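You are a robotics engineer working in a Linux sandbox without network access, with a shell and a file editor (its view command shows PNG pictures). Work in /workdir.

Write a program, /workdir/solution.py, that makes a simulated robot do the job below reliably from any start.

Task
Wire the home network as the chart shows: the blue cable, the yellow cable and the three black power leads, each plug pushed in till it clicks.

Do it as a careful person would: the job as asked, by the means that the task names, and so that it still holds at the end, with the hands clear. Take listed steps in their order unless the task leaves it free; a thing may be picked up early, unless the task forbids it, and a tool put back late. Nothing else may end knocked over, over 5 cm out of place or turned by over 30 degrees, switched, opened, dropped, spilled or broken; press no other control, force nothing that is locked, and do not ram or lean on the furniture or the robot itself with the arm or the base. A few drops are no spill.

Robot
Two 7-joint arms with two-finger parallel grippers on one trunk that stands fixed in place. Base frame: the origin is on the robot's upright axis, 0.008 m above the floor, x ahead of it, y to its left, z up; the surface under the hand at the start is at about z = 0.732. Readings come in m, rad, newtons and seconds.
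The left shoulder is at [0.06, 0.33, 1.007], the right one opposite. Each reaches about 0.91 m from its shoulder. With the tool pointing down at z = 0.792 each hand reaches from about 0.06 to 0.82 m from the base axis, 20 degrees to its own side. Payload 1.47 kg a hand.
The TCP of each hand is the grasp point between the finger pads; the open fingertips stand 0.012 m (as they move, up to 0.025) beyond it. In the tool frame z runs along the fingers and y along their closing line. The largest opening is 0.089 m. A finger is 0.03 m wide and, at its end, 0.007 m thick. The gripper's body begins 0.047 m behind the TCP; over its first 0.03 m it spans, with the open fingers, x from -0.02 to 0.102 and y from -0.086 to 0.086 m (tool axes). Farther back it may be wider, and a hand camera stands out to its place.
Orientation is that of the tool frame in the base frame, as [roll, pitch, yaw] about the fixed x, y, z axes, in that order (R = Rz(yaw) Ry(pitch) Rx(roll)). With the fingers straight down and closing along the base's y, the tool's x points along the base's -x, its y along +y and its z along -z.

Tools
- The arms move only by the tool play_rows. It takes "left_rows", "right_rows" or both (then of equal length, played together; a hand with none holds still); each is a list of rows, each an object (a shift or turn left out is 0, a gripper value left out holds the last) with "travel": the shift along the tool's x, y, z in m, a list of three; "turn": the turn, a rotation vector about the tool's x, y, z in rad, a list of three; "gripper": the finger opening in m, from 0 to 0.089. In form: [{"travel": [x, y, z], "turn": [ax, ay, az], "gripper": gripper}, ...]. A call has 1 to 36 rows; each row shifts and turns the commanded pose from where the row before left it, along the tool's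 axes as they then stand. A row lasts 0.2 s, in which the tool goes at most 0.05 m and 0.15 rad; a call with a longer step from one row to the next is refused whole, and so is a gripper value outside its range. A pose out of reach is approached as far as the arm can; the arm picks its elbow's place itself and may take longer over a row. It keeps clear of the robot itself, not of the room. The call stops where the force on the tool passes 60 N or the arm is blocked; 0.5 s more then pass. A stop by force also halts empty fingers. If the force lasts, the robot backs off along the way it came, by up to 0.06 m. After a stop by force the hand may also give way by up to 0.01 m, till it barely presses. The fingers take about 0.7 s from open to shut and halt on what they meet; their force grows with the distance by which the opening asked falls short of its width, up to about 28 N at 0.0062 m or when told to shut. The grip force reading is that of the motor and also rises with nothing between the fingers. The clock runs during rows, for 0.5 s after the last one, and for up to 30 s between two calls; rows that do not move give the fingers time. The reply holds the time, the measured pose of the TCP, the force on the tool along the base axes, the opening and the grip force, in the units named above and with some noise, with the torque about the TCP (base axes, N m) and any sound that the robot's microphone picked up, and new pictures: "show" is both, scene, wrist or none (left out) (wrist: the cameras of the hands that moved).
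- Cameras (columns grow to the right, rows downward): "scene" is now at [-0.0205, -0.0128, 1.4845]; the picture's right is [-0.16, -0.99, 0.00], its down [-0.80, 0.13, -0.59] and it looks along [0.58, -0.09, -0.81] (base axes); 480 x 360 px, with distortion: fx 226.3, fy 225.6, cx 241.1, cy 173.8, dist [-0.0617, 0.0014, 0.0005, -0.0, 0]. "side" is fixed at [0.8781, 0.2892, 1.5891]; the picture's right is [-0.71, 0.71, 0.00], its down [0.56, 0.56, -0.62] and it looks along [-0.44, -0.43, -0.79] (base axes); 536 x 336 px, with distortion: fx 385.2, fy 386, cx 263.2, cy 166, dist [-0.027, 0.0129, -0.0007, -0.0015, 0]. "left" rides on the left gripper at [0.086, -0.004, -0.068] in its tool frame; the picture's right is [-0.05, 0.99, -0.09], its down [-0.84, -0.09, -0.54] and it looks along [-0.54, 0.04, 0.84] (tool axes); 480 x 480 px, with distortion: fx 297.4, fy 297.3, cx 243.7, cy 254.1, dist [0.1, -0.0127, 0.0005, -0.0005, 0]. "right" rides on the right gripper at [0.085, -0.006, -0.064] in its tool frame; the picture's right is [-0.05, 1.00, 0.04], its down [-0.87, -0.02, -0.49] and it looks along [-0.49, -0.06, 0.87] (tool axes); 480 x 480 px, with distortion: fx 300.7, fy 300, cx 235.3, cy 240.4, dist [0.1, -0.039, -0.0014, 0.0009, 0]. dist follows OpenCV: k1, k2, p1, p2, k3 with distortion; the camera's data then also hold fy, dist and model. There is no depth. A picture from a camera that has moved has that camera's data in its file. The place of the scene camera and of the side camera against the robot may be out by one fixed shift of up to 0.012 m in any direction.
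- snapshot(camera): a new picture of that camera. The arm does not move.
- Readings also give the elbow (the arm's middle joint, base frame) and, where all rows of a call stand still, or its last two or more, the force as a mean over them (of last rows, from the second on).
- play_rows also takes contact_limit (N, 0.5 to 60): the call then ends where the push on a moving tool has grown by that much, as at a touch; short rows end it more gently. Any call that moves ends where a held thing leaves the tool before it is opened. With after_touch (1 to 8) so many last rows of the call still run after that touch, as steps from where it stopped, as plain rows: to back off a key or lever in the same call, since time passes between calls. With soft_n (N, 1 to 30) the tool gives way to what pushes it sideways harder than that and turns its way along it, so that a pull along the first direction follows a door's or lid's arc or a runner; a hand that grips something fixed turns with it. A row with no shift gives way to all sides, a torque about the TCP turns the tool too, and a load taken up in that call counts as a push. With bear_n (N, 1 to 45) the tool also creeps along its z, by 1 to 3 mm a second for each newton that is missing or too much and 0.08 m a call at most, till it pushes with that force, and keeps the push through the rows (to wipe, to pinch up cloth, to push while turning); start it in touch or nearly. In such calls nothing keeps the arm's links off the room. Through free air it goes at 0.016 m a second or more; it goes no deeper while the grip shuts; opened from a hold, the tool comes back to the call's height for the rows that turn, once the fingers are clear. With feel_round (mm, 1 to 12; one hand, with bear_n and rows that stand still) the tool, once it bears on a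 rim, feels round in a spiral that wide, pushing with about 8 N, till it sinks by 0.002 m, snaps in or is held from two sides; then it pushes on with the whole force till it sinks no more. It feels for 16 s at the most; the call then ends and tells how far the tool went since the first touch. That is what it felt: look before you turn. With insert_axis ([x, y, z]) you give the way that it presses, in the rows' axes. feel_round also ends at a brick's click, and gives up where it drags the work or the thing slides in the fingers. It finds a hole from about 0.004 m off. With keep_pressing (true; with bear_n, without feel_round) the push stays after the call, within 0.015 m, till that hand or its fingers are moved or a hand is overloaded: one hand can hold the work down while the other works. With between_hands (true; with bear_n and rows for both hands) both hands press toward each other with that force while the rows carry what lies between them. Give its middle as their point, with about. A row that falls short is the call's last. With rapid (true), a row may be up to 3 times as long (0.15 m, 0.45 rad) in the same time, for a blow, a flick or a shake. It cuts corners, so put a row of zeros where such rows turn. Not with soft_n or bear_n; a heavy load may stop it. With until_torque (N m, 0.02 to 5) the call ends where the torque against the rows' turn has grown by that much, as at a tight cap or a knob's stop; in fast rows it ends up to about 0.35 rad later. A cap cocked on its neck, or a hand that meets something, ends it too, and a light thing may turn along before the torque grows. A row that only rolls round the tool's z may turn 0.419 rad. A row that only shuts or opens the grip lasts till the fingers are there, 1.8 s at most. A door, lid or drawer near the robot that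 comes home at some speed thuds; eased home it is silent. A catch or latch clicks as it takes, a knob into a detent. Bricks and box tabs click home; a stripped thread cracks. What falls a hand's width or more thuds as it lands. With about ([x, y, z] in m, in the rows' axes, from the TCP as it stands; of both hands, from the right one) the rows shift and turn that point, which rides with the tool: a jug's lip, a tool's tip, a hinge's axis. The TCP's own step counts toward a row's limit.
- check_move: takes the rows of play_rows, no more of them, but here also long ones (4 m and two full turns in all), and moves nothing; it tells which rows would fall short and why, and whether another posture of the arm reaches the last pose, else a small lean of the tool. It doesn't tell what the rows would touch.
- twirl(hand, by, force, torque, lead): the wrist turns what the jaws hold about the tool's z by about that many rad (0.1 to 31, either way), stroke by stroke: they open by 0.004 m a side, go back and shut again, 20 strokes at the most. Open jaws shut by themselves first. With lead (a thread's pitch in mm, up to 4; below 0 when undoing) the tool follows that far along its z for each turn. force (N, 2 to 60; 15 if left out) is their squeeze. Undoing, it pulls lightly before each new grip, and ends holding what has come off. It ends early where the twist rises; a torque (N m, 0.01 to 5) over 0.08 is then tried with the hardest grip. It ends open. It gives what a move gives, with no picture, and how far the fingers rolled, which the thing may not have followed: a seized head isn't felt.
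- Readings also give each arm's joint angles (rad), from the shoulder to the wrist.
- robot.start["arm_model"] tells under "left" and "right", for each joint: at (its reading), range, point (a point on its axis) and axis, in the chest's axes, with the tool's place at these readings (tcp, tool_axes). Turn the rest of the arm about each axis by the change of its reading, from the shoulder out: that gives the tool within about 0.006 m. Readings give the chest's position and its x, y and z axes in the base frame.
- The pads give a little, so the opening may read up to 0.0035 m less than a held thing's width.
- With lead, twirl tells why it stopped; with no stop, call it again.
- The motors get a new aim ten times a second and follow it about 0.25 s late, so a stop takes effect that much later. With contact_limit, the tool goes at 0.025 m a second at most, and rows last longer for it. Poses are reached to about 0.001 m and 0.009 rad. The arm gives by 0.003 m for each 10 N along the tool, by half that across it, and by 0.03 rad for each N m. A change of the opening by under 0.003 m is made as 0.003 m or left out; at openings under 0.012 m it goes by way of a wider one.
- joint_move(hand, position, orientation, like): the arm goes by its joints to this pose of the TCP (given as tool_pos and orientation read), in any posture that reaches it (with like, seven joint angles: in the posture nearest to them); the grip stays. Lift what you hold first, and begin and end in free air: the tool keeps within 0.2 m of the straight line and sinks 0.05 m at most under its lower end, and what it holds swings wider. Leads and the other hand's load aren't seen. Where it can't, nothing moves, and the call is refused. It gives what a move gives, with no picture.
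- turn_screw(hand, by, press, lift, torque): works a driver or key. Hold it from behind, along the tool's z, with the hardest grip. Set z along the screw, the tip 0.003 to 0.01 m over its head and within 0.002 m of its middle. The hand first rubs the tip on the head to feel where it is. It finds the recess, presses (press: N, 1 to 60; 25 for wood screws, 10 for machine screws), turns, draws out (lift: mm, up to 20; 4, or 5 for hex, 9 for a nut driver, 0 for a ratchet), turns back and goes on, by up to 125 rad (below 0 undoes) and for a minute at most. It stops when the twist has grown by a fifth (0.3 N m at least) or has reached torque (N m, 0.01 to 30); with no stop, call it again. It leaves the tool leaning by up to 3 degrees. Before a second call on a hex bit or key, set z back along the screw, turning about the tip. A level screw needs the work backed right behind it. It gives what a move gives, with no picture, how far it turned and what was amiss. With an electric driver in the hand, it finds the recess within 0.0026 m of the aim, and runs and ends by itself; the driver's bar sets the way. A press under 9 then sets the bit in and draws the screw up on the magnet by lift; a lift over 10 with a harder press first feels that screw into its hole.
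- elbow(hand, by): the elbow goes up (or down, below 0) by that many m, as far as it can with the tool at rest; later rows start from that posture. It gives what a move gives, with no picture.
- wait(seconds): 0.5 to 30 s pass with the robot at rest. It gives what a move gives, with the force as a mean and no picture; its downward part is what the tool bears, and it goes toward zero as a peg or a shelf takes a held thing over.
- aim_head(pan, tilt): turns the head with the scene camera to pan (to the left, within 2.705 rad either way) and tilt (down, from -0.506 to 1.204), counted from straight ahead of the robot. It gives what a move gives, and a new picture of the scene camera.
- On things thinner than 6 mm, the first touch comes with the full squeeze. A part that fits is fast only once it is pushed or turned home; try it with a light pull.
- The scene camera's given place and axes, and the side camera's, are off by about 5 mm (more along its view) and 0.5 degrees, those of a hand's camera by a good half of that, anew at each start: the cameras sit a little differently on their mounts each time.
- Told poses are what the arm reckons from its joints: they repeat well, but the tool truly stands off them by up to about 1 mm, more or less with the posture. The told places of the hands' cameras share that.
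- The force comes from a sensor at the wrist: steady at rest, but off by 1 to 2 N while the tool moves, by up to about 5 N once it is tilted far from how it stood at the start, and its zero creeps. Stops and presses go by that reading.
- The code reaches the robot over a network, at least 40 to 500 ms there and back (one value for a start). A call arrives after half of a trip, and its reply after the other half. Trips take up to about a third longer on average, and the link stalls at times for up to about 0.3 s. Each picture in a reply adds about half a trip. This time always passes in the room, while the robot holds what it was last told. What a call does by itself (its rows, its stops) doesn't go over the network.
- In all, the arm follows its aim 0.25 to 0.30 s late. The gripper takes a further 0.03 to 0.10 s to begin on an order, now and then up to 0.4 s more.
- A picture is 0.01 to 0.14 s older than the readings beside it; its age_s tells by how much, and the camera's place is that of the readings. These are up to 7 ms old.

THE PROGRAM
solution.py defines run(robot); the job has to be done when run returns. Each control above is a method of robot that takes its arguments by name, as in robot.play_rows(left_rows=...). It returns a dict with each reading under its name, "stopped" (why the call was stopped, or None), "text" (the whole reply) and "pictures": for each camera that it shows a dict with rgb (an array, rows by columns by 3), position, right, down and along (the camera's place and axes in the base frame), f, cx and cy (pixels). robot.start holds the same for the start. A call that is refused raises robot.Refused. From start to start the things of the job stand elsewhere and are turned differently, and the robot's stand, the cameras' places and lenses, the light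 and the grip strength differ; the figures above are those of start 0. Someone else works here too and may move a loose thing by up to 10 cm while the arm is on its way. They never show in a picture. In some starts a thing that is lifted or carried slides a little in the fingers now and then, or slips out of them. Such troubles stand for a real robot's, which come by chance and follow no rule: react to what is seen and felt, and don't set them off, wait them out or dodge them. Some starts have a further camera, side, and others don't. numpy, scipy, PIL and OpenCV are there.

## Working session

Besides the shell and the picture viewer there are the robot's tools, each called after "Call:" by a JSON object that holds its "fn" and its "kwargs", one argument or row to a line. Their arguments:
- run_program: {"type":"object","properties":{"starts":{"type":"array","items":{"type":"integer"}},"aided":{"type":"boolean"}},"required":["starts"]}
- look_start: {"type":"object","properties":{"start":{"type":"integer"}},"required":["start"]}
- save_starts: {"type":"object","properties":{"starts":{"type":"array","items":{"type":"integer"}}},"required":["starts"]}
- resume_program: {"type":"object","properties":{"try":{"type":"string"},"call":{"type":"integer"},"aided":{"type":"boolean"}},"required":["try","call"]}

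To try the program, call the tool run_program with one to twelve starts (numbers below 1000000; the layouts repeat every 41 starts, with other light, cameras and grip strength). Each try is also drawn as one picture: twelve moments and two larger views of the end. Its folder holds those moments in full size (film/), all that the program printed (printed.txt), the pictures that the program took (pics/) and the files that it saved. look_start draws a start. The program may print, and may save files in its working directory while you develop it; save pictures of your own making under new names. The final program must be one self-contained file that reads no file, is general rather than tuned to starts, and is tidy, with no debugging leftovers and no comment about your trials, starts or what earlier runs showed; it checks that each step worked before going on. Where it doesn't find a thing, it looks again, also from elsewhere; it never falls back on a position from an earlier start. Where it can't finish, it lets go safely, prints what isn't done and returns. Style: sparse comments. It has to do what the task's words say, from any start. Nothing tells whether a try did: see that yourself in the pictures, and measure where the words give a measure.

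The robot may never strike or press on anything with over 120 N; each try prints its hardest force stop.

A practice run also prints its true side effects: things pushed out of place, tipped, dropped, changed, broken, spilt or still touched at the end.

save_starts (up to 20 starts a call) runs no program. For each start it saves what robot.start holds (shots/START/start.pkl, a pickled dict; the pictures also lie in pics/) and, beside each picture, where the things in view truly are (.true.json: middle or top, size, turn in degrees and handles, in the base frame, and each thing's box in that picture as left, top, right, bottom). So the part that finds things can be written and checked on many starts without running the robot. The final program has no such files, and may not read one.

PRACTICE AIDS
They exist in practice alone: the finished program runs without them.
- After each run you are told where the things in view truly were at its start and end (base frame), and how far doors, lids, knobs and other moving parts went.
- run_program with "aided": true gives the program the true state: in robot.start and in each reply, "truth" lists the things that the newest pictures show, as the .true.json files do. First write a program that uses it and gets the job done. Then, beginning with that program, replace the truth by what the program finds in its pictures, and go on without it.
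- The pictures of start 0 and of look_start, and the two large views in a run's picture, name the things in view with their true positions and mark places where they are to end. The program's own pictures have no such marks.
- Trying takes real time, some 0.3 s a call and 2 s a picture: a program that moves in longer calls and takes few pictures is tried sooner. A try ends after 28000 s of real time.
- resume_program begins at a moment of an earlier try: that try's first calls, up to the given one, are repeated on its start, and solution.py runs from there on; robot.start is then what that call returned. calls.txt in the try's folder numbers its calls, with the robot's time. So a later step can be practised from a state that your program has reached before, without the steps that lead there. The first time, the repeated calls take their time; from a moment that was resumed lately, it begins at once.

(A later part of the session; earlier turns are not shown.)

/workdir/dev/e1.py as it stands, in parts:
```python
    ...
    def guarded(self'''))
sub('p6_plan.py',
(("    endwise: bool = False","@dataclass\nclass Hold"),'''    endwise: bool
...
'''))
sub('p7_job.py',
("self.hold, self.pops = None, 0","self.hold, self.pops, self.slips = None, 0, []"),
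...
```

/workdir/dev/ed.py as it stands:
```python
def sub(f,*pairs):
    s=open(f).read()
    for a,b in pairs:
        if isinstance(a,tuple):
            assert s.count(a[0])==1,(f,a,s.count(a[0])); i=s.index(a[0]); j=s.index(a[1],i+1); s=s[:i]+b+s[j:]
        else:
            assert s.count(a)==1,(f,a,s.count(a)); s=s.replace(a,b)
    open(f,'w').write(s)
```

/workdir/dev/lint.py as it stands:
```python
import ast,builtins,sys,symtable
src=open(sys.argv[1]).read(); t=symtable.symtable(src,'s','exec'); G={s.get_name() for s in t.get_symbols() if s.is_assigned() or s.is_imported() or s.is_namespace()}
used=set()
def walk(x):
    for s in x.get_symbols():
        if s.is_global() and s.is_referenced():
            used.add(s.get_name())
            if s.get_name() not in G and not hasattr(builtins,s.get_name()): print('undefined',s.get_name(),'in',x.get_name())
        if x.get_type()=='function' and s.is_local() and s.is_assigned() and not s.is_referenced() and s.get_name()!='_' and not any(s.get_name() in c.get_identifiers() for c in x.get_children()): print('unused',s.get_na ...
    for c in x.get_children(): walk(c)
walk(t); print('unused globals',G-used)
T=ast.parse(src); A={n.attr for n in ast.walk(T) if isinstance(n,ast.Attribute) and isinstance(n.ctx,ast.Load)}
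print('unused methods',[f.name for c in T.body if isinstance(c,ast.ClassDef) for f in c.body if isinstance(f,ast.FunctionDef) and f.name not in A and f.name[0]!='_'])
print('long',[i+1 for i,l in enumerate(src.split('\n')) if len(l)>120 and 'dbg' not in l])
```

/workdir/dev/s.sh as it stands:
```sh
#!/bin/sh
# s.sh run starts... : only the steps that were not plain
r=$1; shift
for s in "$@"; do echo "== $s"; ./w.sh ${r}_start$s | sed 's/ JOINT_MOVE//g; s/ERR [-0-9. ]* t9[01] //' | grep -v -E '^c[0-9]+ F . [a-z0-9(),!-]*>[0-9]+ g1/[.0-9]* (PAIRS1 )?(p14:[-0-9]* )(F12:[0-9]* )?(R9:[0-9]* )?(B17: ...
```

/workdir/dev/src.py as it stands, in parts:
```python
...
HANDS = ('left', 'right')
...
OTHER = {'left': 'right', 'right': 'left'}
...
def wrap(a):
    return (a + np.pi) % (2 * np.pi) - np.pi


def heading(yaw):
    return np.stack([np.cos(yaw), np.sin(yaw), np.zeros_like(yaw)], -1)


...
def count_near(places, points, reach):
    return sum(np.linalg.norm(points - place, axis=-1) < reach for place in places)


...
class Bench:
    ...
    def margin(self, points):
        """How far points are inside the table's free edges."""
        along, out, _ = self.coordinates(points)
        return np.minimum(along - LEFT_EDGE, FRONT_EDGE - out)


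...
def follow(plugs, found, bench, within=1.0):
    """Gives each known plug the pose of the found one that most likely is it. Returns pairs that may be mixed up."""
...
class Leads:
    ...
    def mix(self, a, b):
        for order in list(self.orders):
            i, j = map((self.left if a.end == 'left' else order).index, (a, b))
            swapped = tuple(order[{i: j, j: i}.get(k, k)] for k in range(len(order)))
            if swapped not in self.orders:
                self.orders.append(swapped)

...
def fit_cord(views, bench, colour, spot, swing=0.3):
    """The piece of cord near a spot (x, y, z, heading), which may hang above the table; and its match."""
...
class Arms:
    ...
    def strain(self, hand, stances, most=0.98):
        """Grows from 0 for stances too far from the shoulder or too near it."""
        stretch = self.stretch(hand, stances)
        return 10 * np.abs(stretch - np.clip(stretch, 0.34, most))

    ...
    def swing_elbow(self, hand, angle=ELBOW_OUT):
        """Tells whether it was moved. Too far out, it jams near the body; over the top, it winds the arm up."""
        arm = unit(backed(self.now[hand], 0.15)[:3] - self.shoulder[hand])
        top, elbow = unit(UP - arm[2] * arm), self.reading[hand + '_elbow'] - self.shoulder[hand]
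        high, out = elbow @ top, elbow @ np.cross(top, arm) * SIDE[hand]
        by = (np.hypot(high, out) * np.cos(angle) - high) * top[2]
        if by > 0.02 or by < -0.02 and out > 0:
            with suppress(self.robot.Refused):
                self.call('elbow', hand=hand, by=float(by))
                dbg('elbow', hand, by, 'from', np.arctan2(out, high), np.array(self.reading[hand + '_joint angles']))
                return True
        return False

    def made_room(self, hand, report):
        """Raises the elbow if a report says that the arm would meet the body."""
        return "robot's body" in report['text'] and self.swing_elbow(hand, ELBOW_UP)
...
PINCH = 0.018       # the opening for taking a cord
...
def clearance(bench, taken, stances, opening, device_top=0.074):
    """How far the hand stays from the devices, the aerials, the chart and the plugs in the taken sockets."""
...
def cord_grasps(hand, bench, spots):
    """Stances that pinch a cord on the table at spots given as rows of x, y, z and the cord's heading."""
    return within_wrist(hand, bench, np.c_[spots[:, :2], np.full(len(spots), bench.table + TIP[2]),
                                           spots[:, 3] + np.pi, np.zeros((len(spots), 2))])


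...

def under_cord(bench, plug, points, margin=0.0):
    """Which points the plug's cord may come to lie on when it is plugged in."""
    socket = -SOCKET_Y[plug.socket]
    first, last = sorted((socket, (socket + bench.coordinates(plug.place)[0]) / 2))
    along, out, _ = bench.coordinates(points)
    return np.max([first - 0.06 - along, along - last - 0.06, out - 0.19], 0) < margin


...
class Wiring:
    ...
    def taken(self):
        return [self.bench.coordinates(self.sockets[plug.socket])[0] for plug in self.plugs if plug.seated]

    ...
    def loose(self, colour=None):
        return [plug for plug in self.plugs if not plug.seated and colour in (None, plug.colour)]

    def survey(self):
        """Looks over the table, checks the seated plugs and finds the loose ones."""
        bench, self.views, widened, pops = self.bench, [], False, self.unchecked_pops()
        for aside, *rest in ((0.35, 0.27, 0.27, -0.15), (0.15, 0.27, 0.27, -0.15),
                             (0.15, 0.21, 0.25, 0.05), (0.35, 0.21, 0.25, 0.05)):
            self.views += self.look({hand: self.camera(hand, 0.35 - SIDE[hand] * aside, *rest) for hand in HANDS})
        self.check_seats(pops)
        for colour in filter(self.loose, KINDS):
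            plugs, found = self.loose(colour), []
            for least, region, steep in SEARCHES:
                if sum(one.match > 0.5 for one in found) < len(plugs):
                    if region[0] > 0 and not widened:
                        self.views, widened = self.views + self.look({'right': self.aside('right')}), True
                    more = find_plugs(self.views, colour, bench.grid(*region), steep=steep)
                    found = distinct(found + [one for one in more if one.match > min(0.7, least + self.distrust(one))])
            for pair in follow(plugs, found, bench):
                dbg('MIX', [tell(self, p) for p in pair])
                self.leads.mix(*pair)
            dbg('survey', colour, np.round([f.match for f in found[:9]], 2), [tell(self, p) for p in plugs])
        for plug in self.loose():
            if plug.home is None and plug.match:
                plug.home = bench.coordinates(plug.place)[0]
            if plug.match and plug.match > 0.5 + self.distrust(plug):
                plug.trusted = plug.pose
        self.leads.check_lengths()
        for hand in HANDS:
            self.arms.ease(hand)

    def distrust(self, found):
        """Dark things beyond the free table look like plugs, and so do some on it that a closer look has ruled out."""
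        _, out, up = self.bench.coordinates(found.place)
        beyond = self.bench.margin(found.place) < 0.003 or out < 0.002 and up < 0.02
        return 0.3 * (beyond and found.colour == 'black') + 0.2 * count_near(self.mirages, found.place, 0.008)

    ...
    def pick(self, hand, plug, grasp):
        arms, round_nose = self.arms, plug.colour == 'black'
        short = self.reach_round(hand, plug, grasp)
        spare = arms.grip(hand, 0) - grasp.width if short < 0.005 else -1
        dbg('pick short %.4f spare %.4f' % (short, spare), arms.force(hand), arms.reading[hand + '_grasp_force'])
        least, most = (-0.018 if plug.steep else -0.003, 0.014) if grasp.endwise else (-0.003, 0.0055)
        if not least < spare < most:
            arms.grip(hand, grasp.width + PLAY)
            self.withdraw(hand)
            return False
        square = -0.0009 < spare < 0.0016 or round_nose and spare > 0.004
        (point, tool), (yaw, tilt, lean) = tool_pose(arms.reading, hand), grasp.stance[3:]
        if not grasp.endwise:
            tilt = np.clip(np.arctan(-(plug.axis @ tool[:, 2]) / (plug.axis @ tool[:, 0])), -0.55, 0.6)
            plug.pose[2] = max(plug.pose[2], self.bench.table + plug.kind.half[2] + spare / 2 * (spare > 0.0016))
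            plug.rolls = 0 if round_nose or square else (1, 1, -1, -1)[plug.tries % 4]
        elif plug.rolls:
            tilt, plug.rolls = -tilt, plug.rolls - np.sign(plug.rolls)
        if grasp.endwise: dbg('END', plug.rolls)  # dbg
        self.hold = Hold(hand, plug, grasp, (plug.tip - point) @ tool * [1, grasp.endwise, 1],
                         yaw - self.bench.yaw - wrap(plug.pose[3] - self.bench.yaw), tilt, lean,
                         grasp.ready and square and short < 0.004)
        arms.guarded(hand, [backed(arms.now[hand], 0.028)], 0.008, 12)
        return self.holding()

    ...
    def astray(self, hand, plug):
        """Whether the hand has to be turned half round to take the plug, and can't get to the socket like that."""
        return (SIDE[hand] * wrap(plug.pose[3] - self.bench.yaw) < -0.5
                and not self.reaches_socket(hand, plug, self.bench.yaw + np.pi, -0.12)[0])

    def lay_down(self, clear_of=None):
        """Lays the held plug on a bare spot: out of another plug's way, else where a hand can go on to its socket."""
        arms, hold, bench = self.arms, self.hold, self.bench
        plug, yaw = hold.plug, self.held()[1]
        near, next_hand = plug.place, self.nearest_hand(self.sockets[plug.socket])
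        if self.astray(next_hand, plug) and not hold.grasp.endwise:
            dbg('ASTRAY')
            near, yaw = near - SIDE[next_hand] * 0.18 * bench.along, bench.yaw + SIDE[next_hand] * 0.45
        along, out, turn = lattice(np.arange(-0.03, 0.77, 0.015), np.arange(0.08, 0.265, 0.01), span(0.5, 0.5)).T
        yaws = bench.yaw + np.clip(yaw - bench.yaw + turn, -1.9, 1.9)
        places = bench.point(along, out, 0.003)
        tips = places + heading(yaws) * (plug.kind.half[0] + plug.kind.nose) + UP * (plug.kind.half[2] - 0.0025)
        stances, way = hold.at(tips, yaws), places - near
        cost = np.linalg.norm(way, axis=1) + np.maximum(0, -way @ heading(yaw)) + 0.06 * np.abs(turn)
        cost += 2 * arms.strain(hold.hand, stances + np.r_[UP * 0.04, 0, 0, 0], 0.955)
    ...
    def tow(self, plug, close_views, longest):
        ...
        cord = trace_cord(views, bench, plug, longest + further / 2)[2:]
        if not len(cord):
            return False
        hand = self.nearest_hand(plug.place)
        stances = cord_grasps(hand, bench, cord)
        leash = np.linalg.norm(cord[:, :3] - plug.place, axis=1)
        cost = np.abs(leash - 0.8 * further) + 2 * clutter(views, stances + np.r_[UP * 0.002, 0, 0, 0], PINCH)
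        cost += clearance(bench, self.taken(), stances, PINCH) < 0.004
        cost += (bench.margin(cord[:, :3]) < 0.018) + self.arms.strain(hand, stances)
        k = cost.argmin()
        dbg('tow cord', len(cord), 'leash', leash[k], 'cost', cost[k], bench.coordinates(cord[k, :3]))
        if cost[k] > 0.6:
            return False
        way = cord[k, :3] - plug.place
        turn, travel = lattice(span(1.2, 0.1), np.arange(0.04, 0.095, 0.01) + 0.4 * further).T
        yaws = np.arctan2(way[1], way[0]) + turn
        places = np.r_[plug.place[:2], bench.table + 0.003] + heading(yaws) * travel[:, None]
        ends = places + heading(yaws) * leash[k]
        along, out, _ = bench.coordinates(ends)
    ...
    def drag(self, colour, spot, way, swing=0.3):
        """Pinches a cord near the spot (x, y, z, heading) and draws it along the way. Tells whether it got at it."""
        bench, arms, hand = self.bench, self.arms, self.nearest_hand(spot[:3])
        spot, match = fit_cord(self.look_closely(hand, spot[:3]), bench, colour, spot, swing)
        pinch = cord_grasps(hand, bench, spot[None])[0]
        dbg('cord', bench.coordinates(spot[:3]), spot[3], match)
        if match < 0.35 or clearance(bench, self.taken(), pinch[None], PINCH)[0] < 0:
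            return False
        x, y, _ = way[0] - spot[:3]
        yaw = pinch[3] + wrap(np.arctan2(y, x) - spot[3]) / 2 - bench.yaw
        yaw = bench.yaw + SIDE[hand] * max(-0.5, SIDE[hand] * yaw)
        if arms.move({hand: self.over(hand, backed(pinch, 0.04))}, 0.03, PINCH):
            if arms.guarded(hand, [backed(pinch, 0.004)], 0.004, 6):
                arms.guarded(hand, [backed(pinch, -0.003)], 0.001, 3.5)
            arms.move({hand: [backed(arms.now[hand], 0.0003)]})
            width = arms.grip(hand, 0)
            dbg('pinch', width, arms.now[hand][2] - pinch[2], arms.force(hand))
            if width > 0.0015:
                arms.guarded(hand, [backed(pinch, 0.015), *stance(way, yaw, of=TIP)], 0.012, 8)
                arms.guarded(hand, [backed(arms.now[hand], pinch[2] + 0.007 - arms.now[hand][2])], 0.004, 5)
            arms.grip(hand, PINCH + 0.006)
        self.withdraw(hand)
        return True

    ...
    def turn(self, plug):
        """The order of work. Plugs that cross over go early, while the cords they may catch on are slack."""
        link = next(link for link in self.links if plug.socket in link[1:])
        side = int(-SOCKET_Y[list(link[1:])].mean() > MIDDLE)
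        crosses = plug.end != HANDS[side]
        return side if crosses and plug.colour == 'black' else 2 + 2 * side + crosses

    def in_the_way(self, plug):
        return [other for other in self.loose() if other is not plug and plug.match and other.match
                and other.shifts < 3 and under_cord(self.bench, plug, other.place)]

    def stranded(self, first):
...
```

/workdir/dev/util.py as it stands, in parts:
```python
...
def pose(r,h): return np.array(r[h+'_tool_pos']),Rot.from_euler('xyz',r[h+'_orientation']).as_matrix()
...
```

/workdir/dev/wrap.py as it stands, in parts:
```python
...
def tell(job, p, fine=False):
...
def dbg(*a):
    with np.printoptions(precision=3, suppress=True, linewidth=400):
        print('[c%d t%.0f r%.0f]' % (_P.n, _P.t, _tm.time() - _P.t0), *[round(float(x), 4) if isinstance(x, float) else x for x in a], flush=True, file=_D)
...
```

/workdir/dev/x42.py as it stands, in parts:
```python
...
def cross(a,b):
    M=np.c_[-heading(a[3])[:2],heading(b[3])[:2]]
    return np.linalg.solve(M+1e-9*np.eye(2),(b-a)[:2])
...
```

```bash
cd /workdir/dev; cat > /tmp/e.py <<'EOF'
from ed import sub
sub('p6_plan.py',
('''def under_cord(''','''def crosses(plug, other):
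    """Whether the cords of two plugs cross close behind them, so that one would carry the other along."""
    apart, turn = other.place - plug.place, np.sin(other.pose[3] - plug.pose[3]) + 1e-9
    return 0 < np.cross(other.axis, apart)[2] / turn < 0.08 and 0 < np.cross(plug.axis, apart)[2] / turn < 0.13


def under_cord('''))
sub('p7_job.py',
('''            for pair in follow(plugs, found, bench):
                dbg('MIX', [tell(self, p) for p in pair])
                self.leads.mix(*pair)
''','''            self.identify(plugs, found)
'''),
('''    def distrust(self, found):''','''    def identify(self, plugs, found):
        """Tells the found plugs apart. One that stays lost takes a doubtful find, for a closer look to decide."""
        lost = [plug for plug in plugs if plug.pose is not None and not plug.match]
        for pair in follow(plugs, found, self.bench):
            dbg('MIX', [tell(self, p) for p in pair])
            self.leads.mix(*pair)
        doubtful = [one for one in found if all(one.pose is not plug.pose for plug in plugs)]
        for plug, one in zip([plug for plug in lost if not plug.match], doubtful):
            plug.pose, plug.match = one.pose, one.match
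            dbg('DOUBTFUL')

    def distrust(self, found):'''),
('''        if not least < spare < most:
''','''        if not least < spare < most:
            if plug.match < 0.5 and -1 < spare < least:
                self.mirages.append(plug.place)
'''),
('''        if self.astray(next_hand, plug) and not hold.grasp.endwise:
''','''        if clear_of and crosses(clear_of, plug):
            dbg('UNCROSS')
            near = near + 0.08 * heading(clear_of.pose[3] + np.copysign(np.pi / 2, wrap(clear_of.pose[3] - yaw)))
        elif self.astray(next_hand, plug) and not hold.grasp.endwise:
'''),
('''        cost += (bench.margin(cord[:, :3]) < 0.018) + self.arms.strain(hand, stances)
''','''        cost += (bench.margin(cord[:, :3]) < 0.018) + self.arms.strain(hand, stances)
        cost += 0.1 * count_near(self.grasps, cord[:, :3], 0.012)
'''),
('''            return False
        way = cord[k, :3] - plug.place
''','''            return False
        self.grasps.append(cord[k, :3])
        way = cord[k, :3] - plug.place
'''),
('''        spot, match = fit_cord(self.look_closely''','''        if clearance(bench, self.taken(), cord_grasps(hand, bench, spot[None]), PINCH)[0] < 0.004:
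            hand = OTHER[hand]
        spot, match = fit_cord(self.look_closely'''),
('''        crosses = plug.end != HANDS[side]
        return side if crosses and plug.colour == 'black' else 2 + 2 * side + crosses
''','''        far = plug.end != HANDS[side]
        return side if far and plug.colour == 'black' else 2 + 2 * side + far
'''),
('''        return [other for other in self.loose() if other is not plug and plug.match and other.match
                and other.shifts < 3 and under_cord(self.bench, plug, other.place)]
''','''        def hinders(other):
            rides = self.turn(plug) < 2 and other.colour == 'black' and not other.shifts and crosses(plug, other)
            return rides or under_cord(self.bench, plug, other.place)
        return [other for other in self.loose() if other is not plug and plug.match and other.match
                and other.shifts < 3 and hinders(other)]
'''))
EOF
PYTHONPATH=. python3 /tmp/e.py; sh build.sh; python3 lint.py src.py | grep -v -E 'unused [a-z_]* in|dbg|tell|truly'; grep -n "ASTRAY\|SNARED" w.sh *.py | grep -v -E "^(src|p7|final)" | cut -c1-260
```

```text
unused globals {'run'}
unused methods []
long []
w.sh:26:    elif k in('SNAG','LOST','MOVED','MIX','UNSEATED','shove','JOINT_MOVE','SHORT','CRASH','haul','SNARED','RESET','UNREACHABLE'): o+=' '+k
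```

Call:
{"fn": "run_program", "kwargs": {
  "starts": [334,498,539,580,621,162],
  "aided": true
}}

```text
start 334: the program ran to its end; ended at 933 s after 402 calls; force stops 0; side effects: none; picture: runs/030_start334/film.png
truly, at the start (base frame, m): blue network cable middle [0.319, 0.081, 0.751]; blue network plug middle [0.297, 0.384, 0.755], turned 4.0 degrees; blue network plug middle [0.341, -0.221, 0.755], turned -176.0 degrees; yellow network cable middle [0.252, 0.095, 0.751]; yellow network plug middle [0.347, 0.278, 0.756], turned -42.0 degrees; yellow network plug middle [0.3, -0.092, 0.755], turned -139.0 degrees; black power lead middle [0.497, 0.084, 0.751]; black power plug middle [0.492, 0.366, 0.754], turned 1.0 degrees; black power plug middle [0.503, -0.197, 0.754], turned -179.0 degrees; black power lead middle [0.49, 0.029, 0.752]; black power plug middle [0.534, 0.305, 0.754], turned -10.0 degrees; black power plug middle [0.4, -0.226, 0.754], turned 140.0 degrees; black power lead middle [0.456, 0.022, 0.752]; black power plug middle [0.377, 0.286, 0.754], turned 25.0 degrees; black power plug middle [0.543, -0.236, 0.755], turned -158.0 degrees; wiring chart middle [0.807, 0.091, 0.883], turned -88.0 degrees
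truly, at the end (base frame, m): blue network cable middle [0.431, -0.066, 0.768]; blue network plug middle [0.549, 0.127, 0.792], turned -88.0 degrees; blue network plug middle [0.565, -0.25, 0.792], turned -88.0 degrees; yellow network cable middle [0.428, 0.25, 0.772]; yellow network plug middle [0.541, 0.306, 0.792], turned -90.0 degrees; yellow network plug middle [0.546, 0.215, 0.792], turned -88.0 degrees; black power lead middle [0.464, 0.141, 0.765]; black power plug middle [0.538, 0.365, 0.792], turned -87.0 degrees; black power plug middle [0.553, -0.013, 0.792], turned -87.0 degrees; black power lead middle [0.428, -0.046, 0.764]; black power plug middle [0.548, 0.081, 0.792], turned -88.0 degrees; black power plug middle [0.555, -0.061, 0.792], turned -87.0 degrees; black power lead middle [0.476, -0.086, 0.767]; black power plug middle [0.557, -0.109, 0.793], turned -88.0 degrees; black power plug middle [0.561, -0.204, 0.792], turned 92.0 degrees
real time 1437

start 498: the program ran to its end; ended at 1625 s after 664 calls; force stops 0; side effects: none; picture: runs/030_start498/film.png
truly, at the start (base frame, m): blue network cable middle [0.319, 0.081, 0.751]; blue network plug middle [0.297, 0.384, 0.755], turned 4.0 degrees; blue network plug middle [0.341, -0.221, 0.755], turned -176.0 degrees; yellow network cable middle [0.252, 0.094, 0.751]; yellow network plug middle [0.346, 0.278, 0.756], turned -41.0 degrees; yellow network plug middle [0.3, -0.093, 0.755], turned -139.0 degrees; black power lead middle [0.497, 0.084, 0.751]; black power plug middle [0.492, 0.366, 0.754], turned 1.0 degrees; black power plug middle [0.503, -0.197, 0.754], turned -179.0 degrees; black power lead middle [0.49, 0.029, 0.752]; black power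 plug middle [0.534, 0.305, 0.754], turned -10.0 degrees; black power plug middle [0.4, -0.227, 0.754], turned 140.0 degrees; black power lead middle [0.456, 0.022, 0.752]; black power plug middle [0.377, 0.287, 0.754], turned 26.0 degrees; black power plug middle [0.544, -0.236, 0.755], turned -158.0 degrees
truly, at the end (base frame, m): blue network cable middle [0.43, -0.066, 0.766]; blue network plug middle [0.548, 0.127, 0.792], turned -88.0 degrees; blue network plug middle [0.564, -0.25, 0.792], turned -88.0 degrees; yellow network cable middle [0.428, 0.249, 0.772]; yellow network plug middle [0.542, 0.306, 0.792], turned -88.0 degrees; yellow network plug middle [0.546, 0.215, 0.792], turned -88.0 degrees; black power lead middle [0.454, 0.159, 0.765]; black power plug middle [0.538, 0.366, 0.792], turned -88.0 degrees; black power plug middle [0.553, -0.013, 0.792], turned -88.0 degrees; black power lead middle [0.472, 0.046, 0.766]; black power plug middle [0.549, 0.081, 0.792], turned -88.0 degrees; black power plug middle [0.555, -0.061, 0.792], turned 157.0 degrees; black power lead middle [0.474, -0.087, 0.769]; black power plug middle [0.557, -0.109, 0.792], turned -88.0 degrees; black power plug middle [0.56, -0.204, 0.792], turned 93.0 degrees
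real time 2176

start 539: the program ran to its end; ended at 1120 s after 449 calls; force stops 0; side effects: none; picture: runs/030_start539/film.png
truly, at the start (base frame, m): blue network cable middle [0.319, 0.082, 0.751]; blue network plug middle [0.297, 0.384, 0.755], turned 4.0 degrees; blue network plug middle [0.341, -0.221, 0.755], turned -176.0 degrees; yellow network cable middle [0.252, 0.094, 0.751]; yellow network plug middle [0.347, 0.278, 0.756], turned -42.0 degrees; yellow network plug middle [0.299, -0.094, 0.755], turned -139.0 degrees; black power lead middle [0.497, 0.085, 0.751]; black power plug middle [0.492, 0.366, 0.754], turned 1.0 degrees; black power plug middle [0.503, -0.196, 0.754], turned -179.0 degrees; black power lead middle [0.49, 0.029, 0.752]; black power plug middle [0.534, 0.306, 0.754], turned -10.0 degrees; black power plug middle [0.4, -0.227, 0.754], turned 140.0 degrees; black power lead middle [0.455, 0.022, 0.752]; black power plug middle [0.377, 0.289, 0.754], turned 27.0 degrees; black power plug middle [0.544, -0.236, 0.755], turned -157.0 degrees
truly, at the end (base frame, m): blue network cable middle [0.431, -0.065, 0.767]; blue network plug middle [0.549, 0.127, 0.792], turned -87.0 degrees; blue network plug middle [0.565, -0.25, 0.792], turned -88.0 degrees; yellow network cable middle [0.428, 0.25, 0.772]; yellow network plug middle [0.542, 0.306, 0.792], turned -88.0 degrees; yellow network plug middle [0.546, 0.215, 0.792], turned -88.0 degrees; black power lead middle [0.446, 0.167, 0.763]; black power plug middle [0.538, 0.366, 0.792], turned -88.0 degrees; black power plug middle [0.553, -0.013, 0.792], turned -88.0 degrees; black power lead middle [0.475, 0.063, 0.765]; black power plug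 middle [0.549, 0.081, 0.792], turned -88.0 degrees; black power plug middle [0.555, -0.061, 0.792], turned 122.0 degrees; black power lead middle [0.479, -0.082, 0.768]; black power plug middle [0.557, -0.109, 0.792], turned -88.0 degrees; black power plug middle [0.561, -0.204, 0.792], turned 93.0 degrees
real time 1542

start 580: the program ran to its end; ended at 905 s after 374 calls; force stops 0; side effects: none; picture: runs/030_start580/film.png
truly, at the start (base frame, m): blue network cable middle [0.319, 0.081, 0.751]; blue network plug middle [0.297, 0.384, 0.755], turned 4.0 degrees; blue network plug middle [0.341, -0.221, 0.755], turned -176.0 degrees; yellow network cable middle [0.252, 0.095, 0.751]; yellow network plug middle [0.346, 0.278, 0.756], turned -41.0 degrees; yellow network plug middle [0.3, -0.092, 0.755], turned -139.0 degrees; black power lead middle [0.497, 0.084, 0.751]; black power plug middle [0.492, 0.366, 0.754], turned 1.0 degrees; black power plug middle [0.503, -0.197, 0.754], turned -179.0 degrees; black power lead middle [0.49, 0.029, 0.752]; black power plug middle [0.534, 0.305, 0.754], turned -10.0 degrees; black power plug middle [0.4, -0.226, 0.754], turned 140.0 degrees; black power lead middle [0.456, 0.022, 0.752]; black power plug middle [0.377, 0.286, 0.754], turned 25.0 degrees; black power plug middle [0.543, -0.236, 0.755], turned -158.0 degrees
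truly, at the end (base frame, m): blue network cable middle [0.431, -0.066, 0.766]; blue network plug middle [0.549, 0.127, 0.792], turned -88.0 degrees; blue network plug middle [0.564, -0.25, 0.792], turned -88.0 degrees; yellow network cable middle [0.428, 0.25, 0.772]; yellow network plug middle [0.542, 0.306, 0.792], turned -89.0 degrees; yellow network plug middle [0.546, 0.215, 0.793], turned -88.0 degrees; black power lead middle [0.451, 0.161, 0.764]; black power plug middle [0.538, 0.366, 0.792], turned -88.0 degrees; black power plug middle [0.553, -0.013, 0.792], turned -87.0 degrees; black power lead middle [0.475, 0.06, 0.767]; black power plug middle [0.549, 0.081, 0.792], turned -88.0 degrees; black power plug middle [0.555, -0.061, 0.792], turned 122.0 degrees; black power lead middle [0.477, -0.089, 0.77]; black power plug middle [0.557, -0.109, 0.792], turned -88.0 degrees; black power plug middle [0.561, -0.204, 0.793], turned 92.0 degrees
real time 1304

start 621: the program ran to its end; ended at 1080 s after 409 calls; force stops 0; side effects: none; picture: runs/030_start621/film.png
truly, at the start (base frame, m): blue network cable middle [0.319, 0.081, 0.751]; blue network plug middle [0.297, 0.384, 0.755], turned 4.0 degrees; blue network plug middle [0.341, -0.221, 0.755], turned -176.0 degrees; yellow network cable middle [0.252, 0.095, 0.751]; yellow network plug middle [0.346, 0.278, 0.756], turned -41.0 degrees; yellow network plug middle [0.3, -0.093, 0.755], turned -139.0 degrees; black power lead middle [0.497, 0.084, 0.751]; black power plug middle [0.492, 0.366, 0.754], turned 1.0 degrees; black power plug middle [0.503, -0.197, 0.754], turned -179.0 degrees; black power lead middle [0.49, 0.029, 0.752]; black power plug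 middle [0.534, 0.305, 0.754], turned -10.0 degrees; black power plug middle [0.4, -0.227, 0.754], turned 140.0 degrees; black power lead middle [0.456, 0.022, 0.752]; black power plug middle [0.377, 0.287, 0.754], turned 26.0 degrees; black power plug middle [0.543, -0.236, 0.755], turned -158.0 degrees
truly, at the end (base frame, m): blue network cable middle [0.431, -0.066, 0.767]; blue network plug middle [0.549, 0.127, 0.792], turned -88.0 degrees; blue network plug middle [0.565, -0.25, 0.792], turned -88.0 degrees; yellow network cable middle [0.428, 0.25, 0.772]; yellow network plug middle [0.542, 0.306, 0.792], turned -89.0 degrees; yellow network plug middle [0.546, 0.215, 0.793], turned -87.0 degrees; black power lead middle [0.445, 0.168, 0.764]; black power plug middle [0.538, 0.366, 0.792], turned -88.0 degrees; black power plug middle [0.553, -0.013, 0.792], turned -87.0 degrees; black power lead middle [0.483, 0.063, 0.767]; black power plug middle [0.549, 0.081, 0.793], turned -88.0 degrees; black power plug middle [0.555, -0.061, 0.792], turned 89.0 degrees; black power lead middle [0.475, -0.082, 0.77]; black power plug middle [0.557, -0.109, 0.792], turned -88.0 degrees; black power plug middle [0.561, -0.204, 0.792], turned 92.0 degrees
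real time 1547

start 162: the program ran to its end; ended at 826 s after 330 calls; force stops 0; side effects: none; picture: runs/030_start162/film.png
truly, at the start (base frame, m): blue network cable middle [0.44, 0.004, 0.744]; blue network plug middle [0.388, 0.298, 0.748], turned 26.0 degrees; blue network plug middle [0.457, -0.297, 0.748], turned -172.0 degrees; yellow network cable middle [0.484, -0.004, 0.744]; yellow network plug middle [0.45, 0.216, 0.748], turned 9.0 degrees; yellow network plug middle [0.511, -0.226, 0.748], turned -174.0 degrees; black power lead middle [0.534, -0.121, 0.743]; black power plug middle [0.496, 0.158, 0.747], turned 8.0 degrees; black power plug middle [0.573, -0.399, 0.747], turned -172.0 degrees; black power lead middle [0.639, -0.042, 0.743]; black power plug middle [0.639, 0.223, 0.747], turned 14.0 degrees; black power plug middle [0.687, -0.303, 0.747], turned -169.0 degrees; black power lead middle [0.567, -0.032, 0.743]; black power plug middle [0.558, 0.227, 0.747], turned -47.0 degrees; black power plug middle [0.591, -0.297, 0.747], turned 142.0 degrees
truly, at the end (base frame, m): blue network cable middle [0.55, -0.159, 0.759]; blue network plug middle [0.671, 0.037, 0.785], turned -88.0 degrees; blue network plug middle [0.684, -0.34, 0.785], turned -88.0 degrees; yellow network cable middle [0.55, 0.161, 0.765]; yellow network plug middle [0.665, 0.216, 0.785], turned -88.0 degrees; yellow network plug middle [0.668, 0.125, 0.785], turned -88.0 degrees; black power lead middle [0.568, -0.189, 0.762]; black power plug middle [0.68, -0.294, 0.785], turned -61.0 degrees; black power lead middle [0.613, -0.064, 0.761]; black power plug middle [0.676, -0.151, 0.785], turned -88.0 degrees; black power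 lead middle [0.585, 0.061, 0.755]; black power plug middle [0.661, 0.276, 0.785], turned -88.0 degrees; black power plug middle [0.674, -0.103, 0.785], turned -88.0 degrees
real time 1088
```

```bash
cd /workdir/dev; ls; ./s.sh 030 498 | sed 's/ JOINT_MOVE//g' | head -120
```

```text
bak027
base.py
bench.py
build.sh
crop.py
e1.py
ed.py
final.py
final_027.py
fp.py
lint.py
mk.sh
old_arms.py
old_job1.txt
old_p4.py
old_src.py
p.sh
p1_cam.py
p2_row.py
p3_chart.py
p4_plugs.py
p5_arms.py
p6_plan.py
p7_job.py
pic.py
pp.py
r334.pk
rows.pkl
s.sh
src.py
strip.py
sv.py
t0.py
t_chart.py
t_dev.py
t_fing.py
t_grasp.py
t_plug.py
t_row.py
t_row2.py
util.py
v.sh
w.sh
wrap.py
wrap_exp17.py
wrap_exp18.py
x.sh
x1.py
x10.py
x11.py
x12.py
x13.py
x14.py
x15.py
x16.py
x17.py
x18.py
x2.py
x20.py
x21.py
x22.py
x23.py
x24.py
x25.py
x26.py
x27.py
x28.py
x29.py
x3.py
x30.py
x31.py
x32.py
x33.py
x34.py
x35.py
x4.py
x40.py
x41.py
x42.py
x5.py
x6.py
x7.py
x8.py
x9.py
z.py
== 498
c219 F l l7(384,225,7,-92)->2 g0/.000 short0.0004 spare-0.0010 END lay(375,180,-90 c0.00)
c310 F r u9(573,234,7,-88)->10 g1/.000 p14:4 R9:7 B17:7 B22:10 B26:17 lay(570,190,-88 c0.00)
c361 F r u9(560,209,7,-62)->10 g1/.000 p14:5 R9:7 B17:8 B22:10 B26:17 lay(540,170,-58 c0.00)
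c412 F r u9(543,190,7,-43)->10 g1/.000 p14:4 R9:7 B17:7 B22:9 B26:17 lay(585,210,-41 c0.00)
c439 F r u9(578,218,7,-39)!->10 g1/.000 short0.0005 spare-0.0018 lay(555,180,-38 c0.00)
c459 F r u9(555,180,7,-36)!->10 g0/.000 short0.0005 spare-0.0010 END lay(585,210,-33 c0.00)
c480 S l u8(71,269,7,65)!->4 ERR 0.5 2.6 -0.7 -89 t92 g0/.000 short0.0011 spare-0.0022 lay(45,200,68 c0.00)
c502 F r u9(592,241,7,-62)!->10 g1/.000 short0.0007 spare-0.0018 lay(570,200,-58 c0.00)
c524 F r u9(569,200,7,-51)!->10 g0/.000 MOVED shortinf spare-1.0000
c541 F r u9(569,200,7,-51)!->10 g0/.000 short0.0009 spare-0.0010 END lay(540,170,-48 c0.00)
c586 F l u8(130,244,7,91)->4 g0/.000 short0.0008 spare-0.0010 END lay(120,150,92 c0.01)
c606 F l u8(120,144,7,87)->4 g1/.001 p14:4 F12:6 R9:8 B17:9 B22:10 B26:16 OK SNARED
```

```bash
cd /workdir/dev; cat s.sh; ls -d ../*/030* ../030* 2>/dev/null; wc -l final.py p*.py
```

```text
#!/bin/sh
# s.sh run starts... : only the steps that were not plain
r=$1; shift
for s in "$@"; do echo "== $s"; ./w.sh ${r}_start$s | sed 's/ JOINT_MOVE//g; s/ERR [-0-9. ]* t9[01] //' | grep -v -E '^c[0-9]+ F . [a-z0-9(),!-]*>[0-9]+ g1/[.0-9]* (PAIRS1 )?(p14:[-0-9]* )(F12:[0-9]* )?(R9:[0-9]* )?(B17:[0-9]* )?(B22:[0-9]* )?OK$' | grep -v -E '^c[0-9]+ [SF] . [a-z0-9(),!-]*>[0-9]+ g0/[.0-9]* (END )?(PAIRS1 )?lay\([^)]*\)$' | cut -c1-230 | tail -n +2; done
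../runs/030_start162
../runs/030_start334
../runs/030_start498
../runs/030_start539
../runs/030_start580
../runs/030_start621
  1691 final.py
   208 p1_cam.py
   100 p2_row.py
    56 p3_chart.py
   312 p4_plugs.py
   169 p5_arms.py
   172 p6_plan.py
   751 p7_job.py
     8 pic.py
     5 pp.py
  3472 total
```

```bash
cd /workdir/dev; ./w.sh 030_start498 | sed 's/ JOINT_MOVE//g' | cut -c1-250; tail -30 ../runs/030_start498/printed.txt | cut -c1-250
```

```text
 MIX MIX MIX MIX MIX MIX
c30 S l a4(59,21,5,76)->8 g0/.000 END PAIRS1 lay(15,120,92 c0.00)
c58 S r a3(603,33,7,-66)->9 g0/.000 lay(600,110,-64 c0.00)
c81 F r a5(558,72,7,-88)->6 g1/.000 p14:4 R9:9 OK
c102 F l a4(12,120,7,91)->5 g1/.000 p14:3 R9:7 OK
c127 F l a0(68,177,7,110)->8 g1/.007 p14:4 R9:8 OK
c151 F l a2(-25,58,7,98)->0 g1/.000 p14:7 R9:10 OK
c174 S r l7(446,272,7,-51)->2 g0/.000 lay(450,190,-49 c0.00)
c193 F l l6(69,220,7,57)->1 g1/.000 p14:-1 F12:7 R9:12 OK
c219 F l l7(384,225,7,-92)->2 g0/.000 short0.0004 spare-0.0010 END lay(375,180,-90 c0.00)
c241 F l l7(376,180,7,-77)->2 g1/.000 p14:10 R9:13 OK
c265 F r a1(562,148,7,-99)!->7 ERR 1.4 -0.1 0.9 179 t90 g1/.000 p14:6 R9:9 OK
c288 F r a3(632,126,7,-118)!->9 ERR 1.1 -0.9 0.9 -179 t90 g1/.000 p14:7 OK
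c310 F r u9(573,234,7,-88)->10 g1/.000 p14:4 R9:7 B17:7 B22:10 B26:17 lay(570,190,-88 c0.00)
c341 S l u8(81,242,7,38)->4 g0/.000 lay(15,220,42 c0.00)
c361 F r u9(560,209,7,-62)->10 g1/.000 p14:5 R9:7 B17:8 B22:10 B26:17 lay(540,170,-58 c0.00)
c391 S l u8(89,243,7,42)->4 g0/.000 lay(30,200,46 c0.00)
c412 F r u9(543,190,7,-43)->10 g1/.000 p14:4 R9:7 B17:7 B22:9 B26:17 lay(585,210,-41 c0.00)
c439 F r u9(578,218,7,-39)!->10 ERR -0.0 -1.5 -0.7 40 t90 g1/.000 short0.0005 spare-0.0018 lay(555,180,-38 c0.00)
c459 F r u9(555,180,7,-36)!->10 ERR 3.6 -1.9 -0.7 176 t90 g0/.000 short0.0005 spare-0.0010 END lay(585,210,-33 c0.00)
c480 S l u8(71,269,7,65)!->4 ERR 0.5 2.6 -0.7 -89 t92 g0/.000 short0.0011 spare-0.0022 lay(45,200,68 c0.00)
c502 F r u9(592,241,7,-62)!->10 ERR -1.1 -2.5 -0.7 89 t91 g1/.000 short0.0007 spare-0.0018 lay(570,200,-58 c0.00)
c524 F r u9(569,200,7,-51)!->10 ERR -0.8 -1.7 -0.7 73 t90 g0/.000 MOVED shortinf spare-1.0000
c541 F r u9(569,200,7,-51)!->10 ERR 1.4 -2.5 -0.7 73 t90 g0/.000 short0.0009 spare-0.0010 END lay(540,170,-48 c0.00)
c563 F r u9(541,172,7,-39)->10 g1/.000 p14:4 R9:7 B17:11 OK
c586 F l u8(130,244,7,91)->4 g0/.000 short0.0008 spare-0.0010 END lay(120,150,92 c0.01)
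c606 F l u8(120,144,7,87)->4 g1/.001 p14:4 F12:6 R9:8 B17:9 B22:10 B26:16 OK SNARED
real time 2176
```

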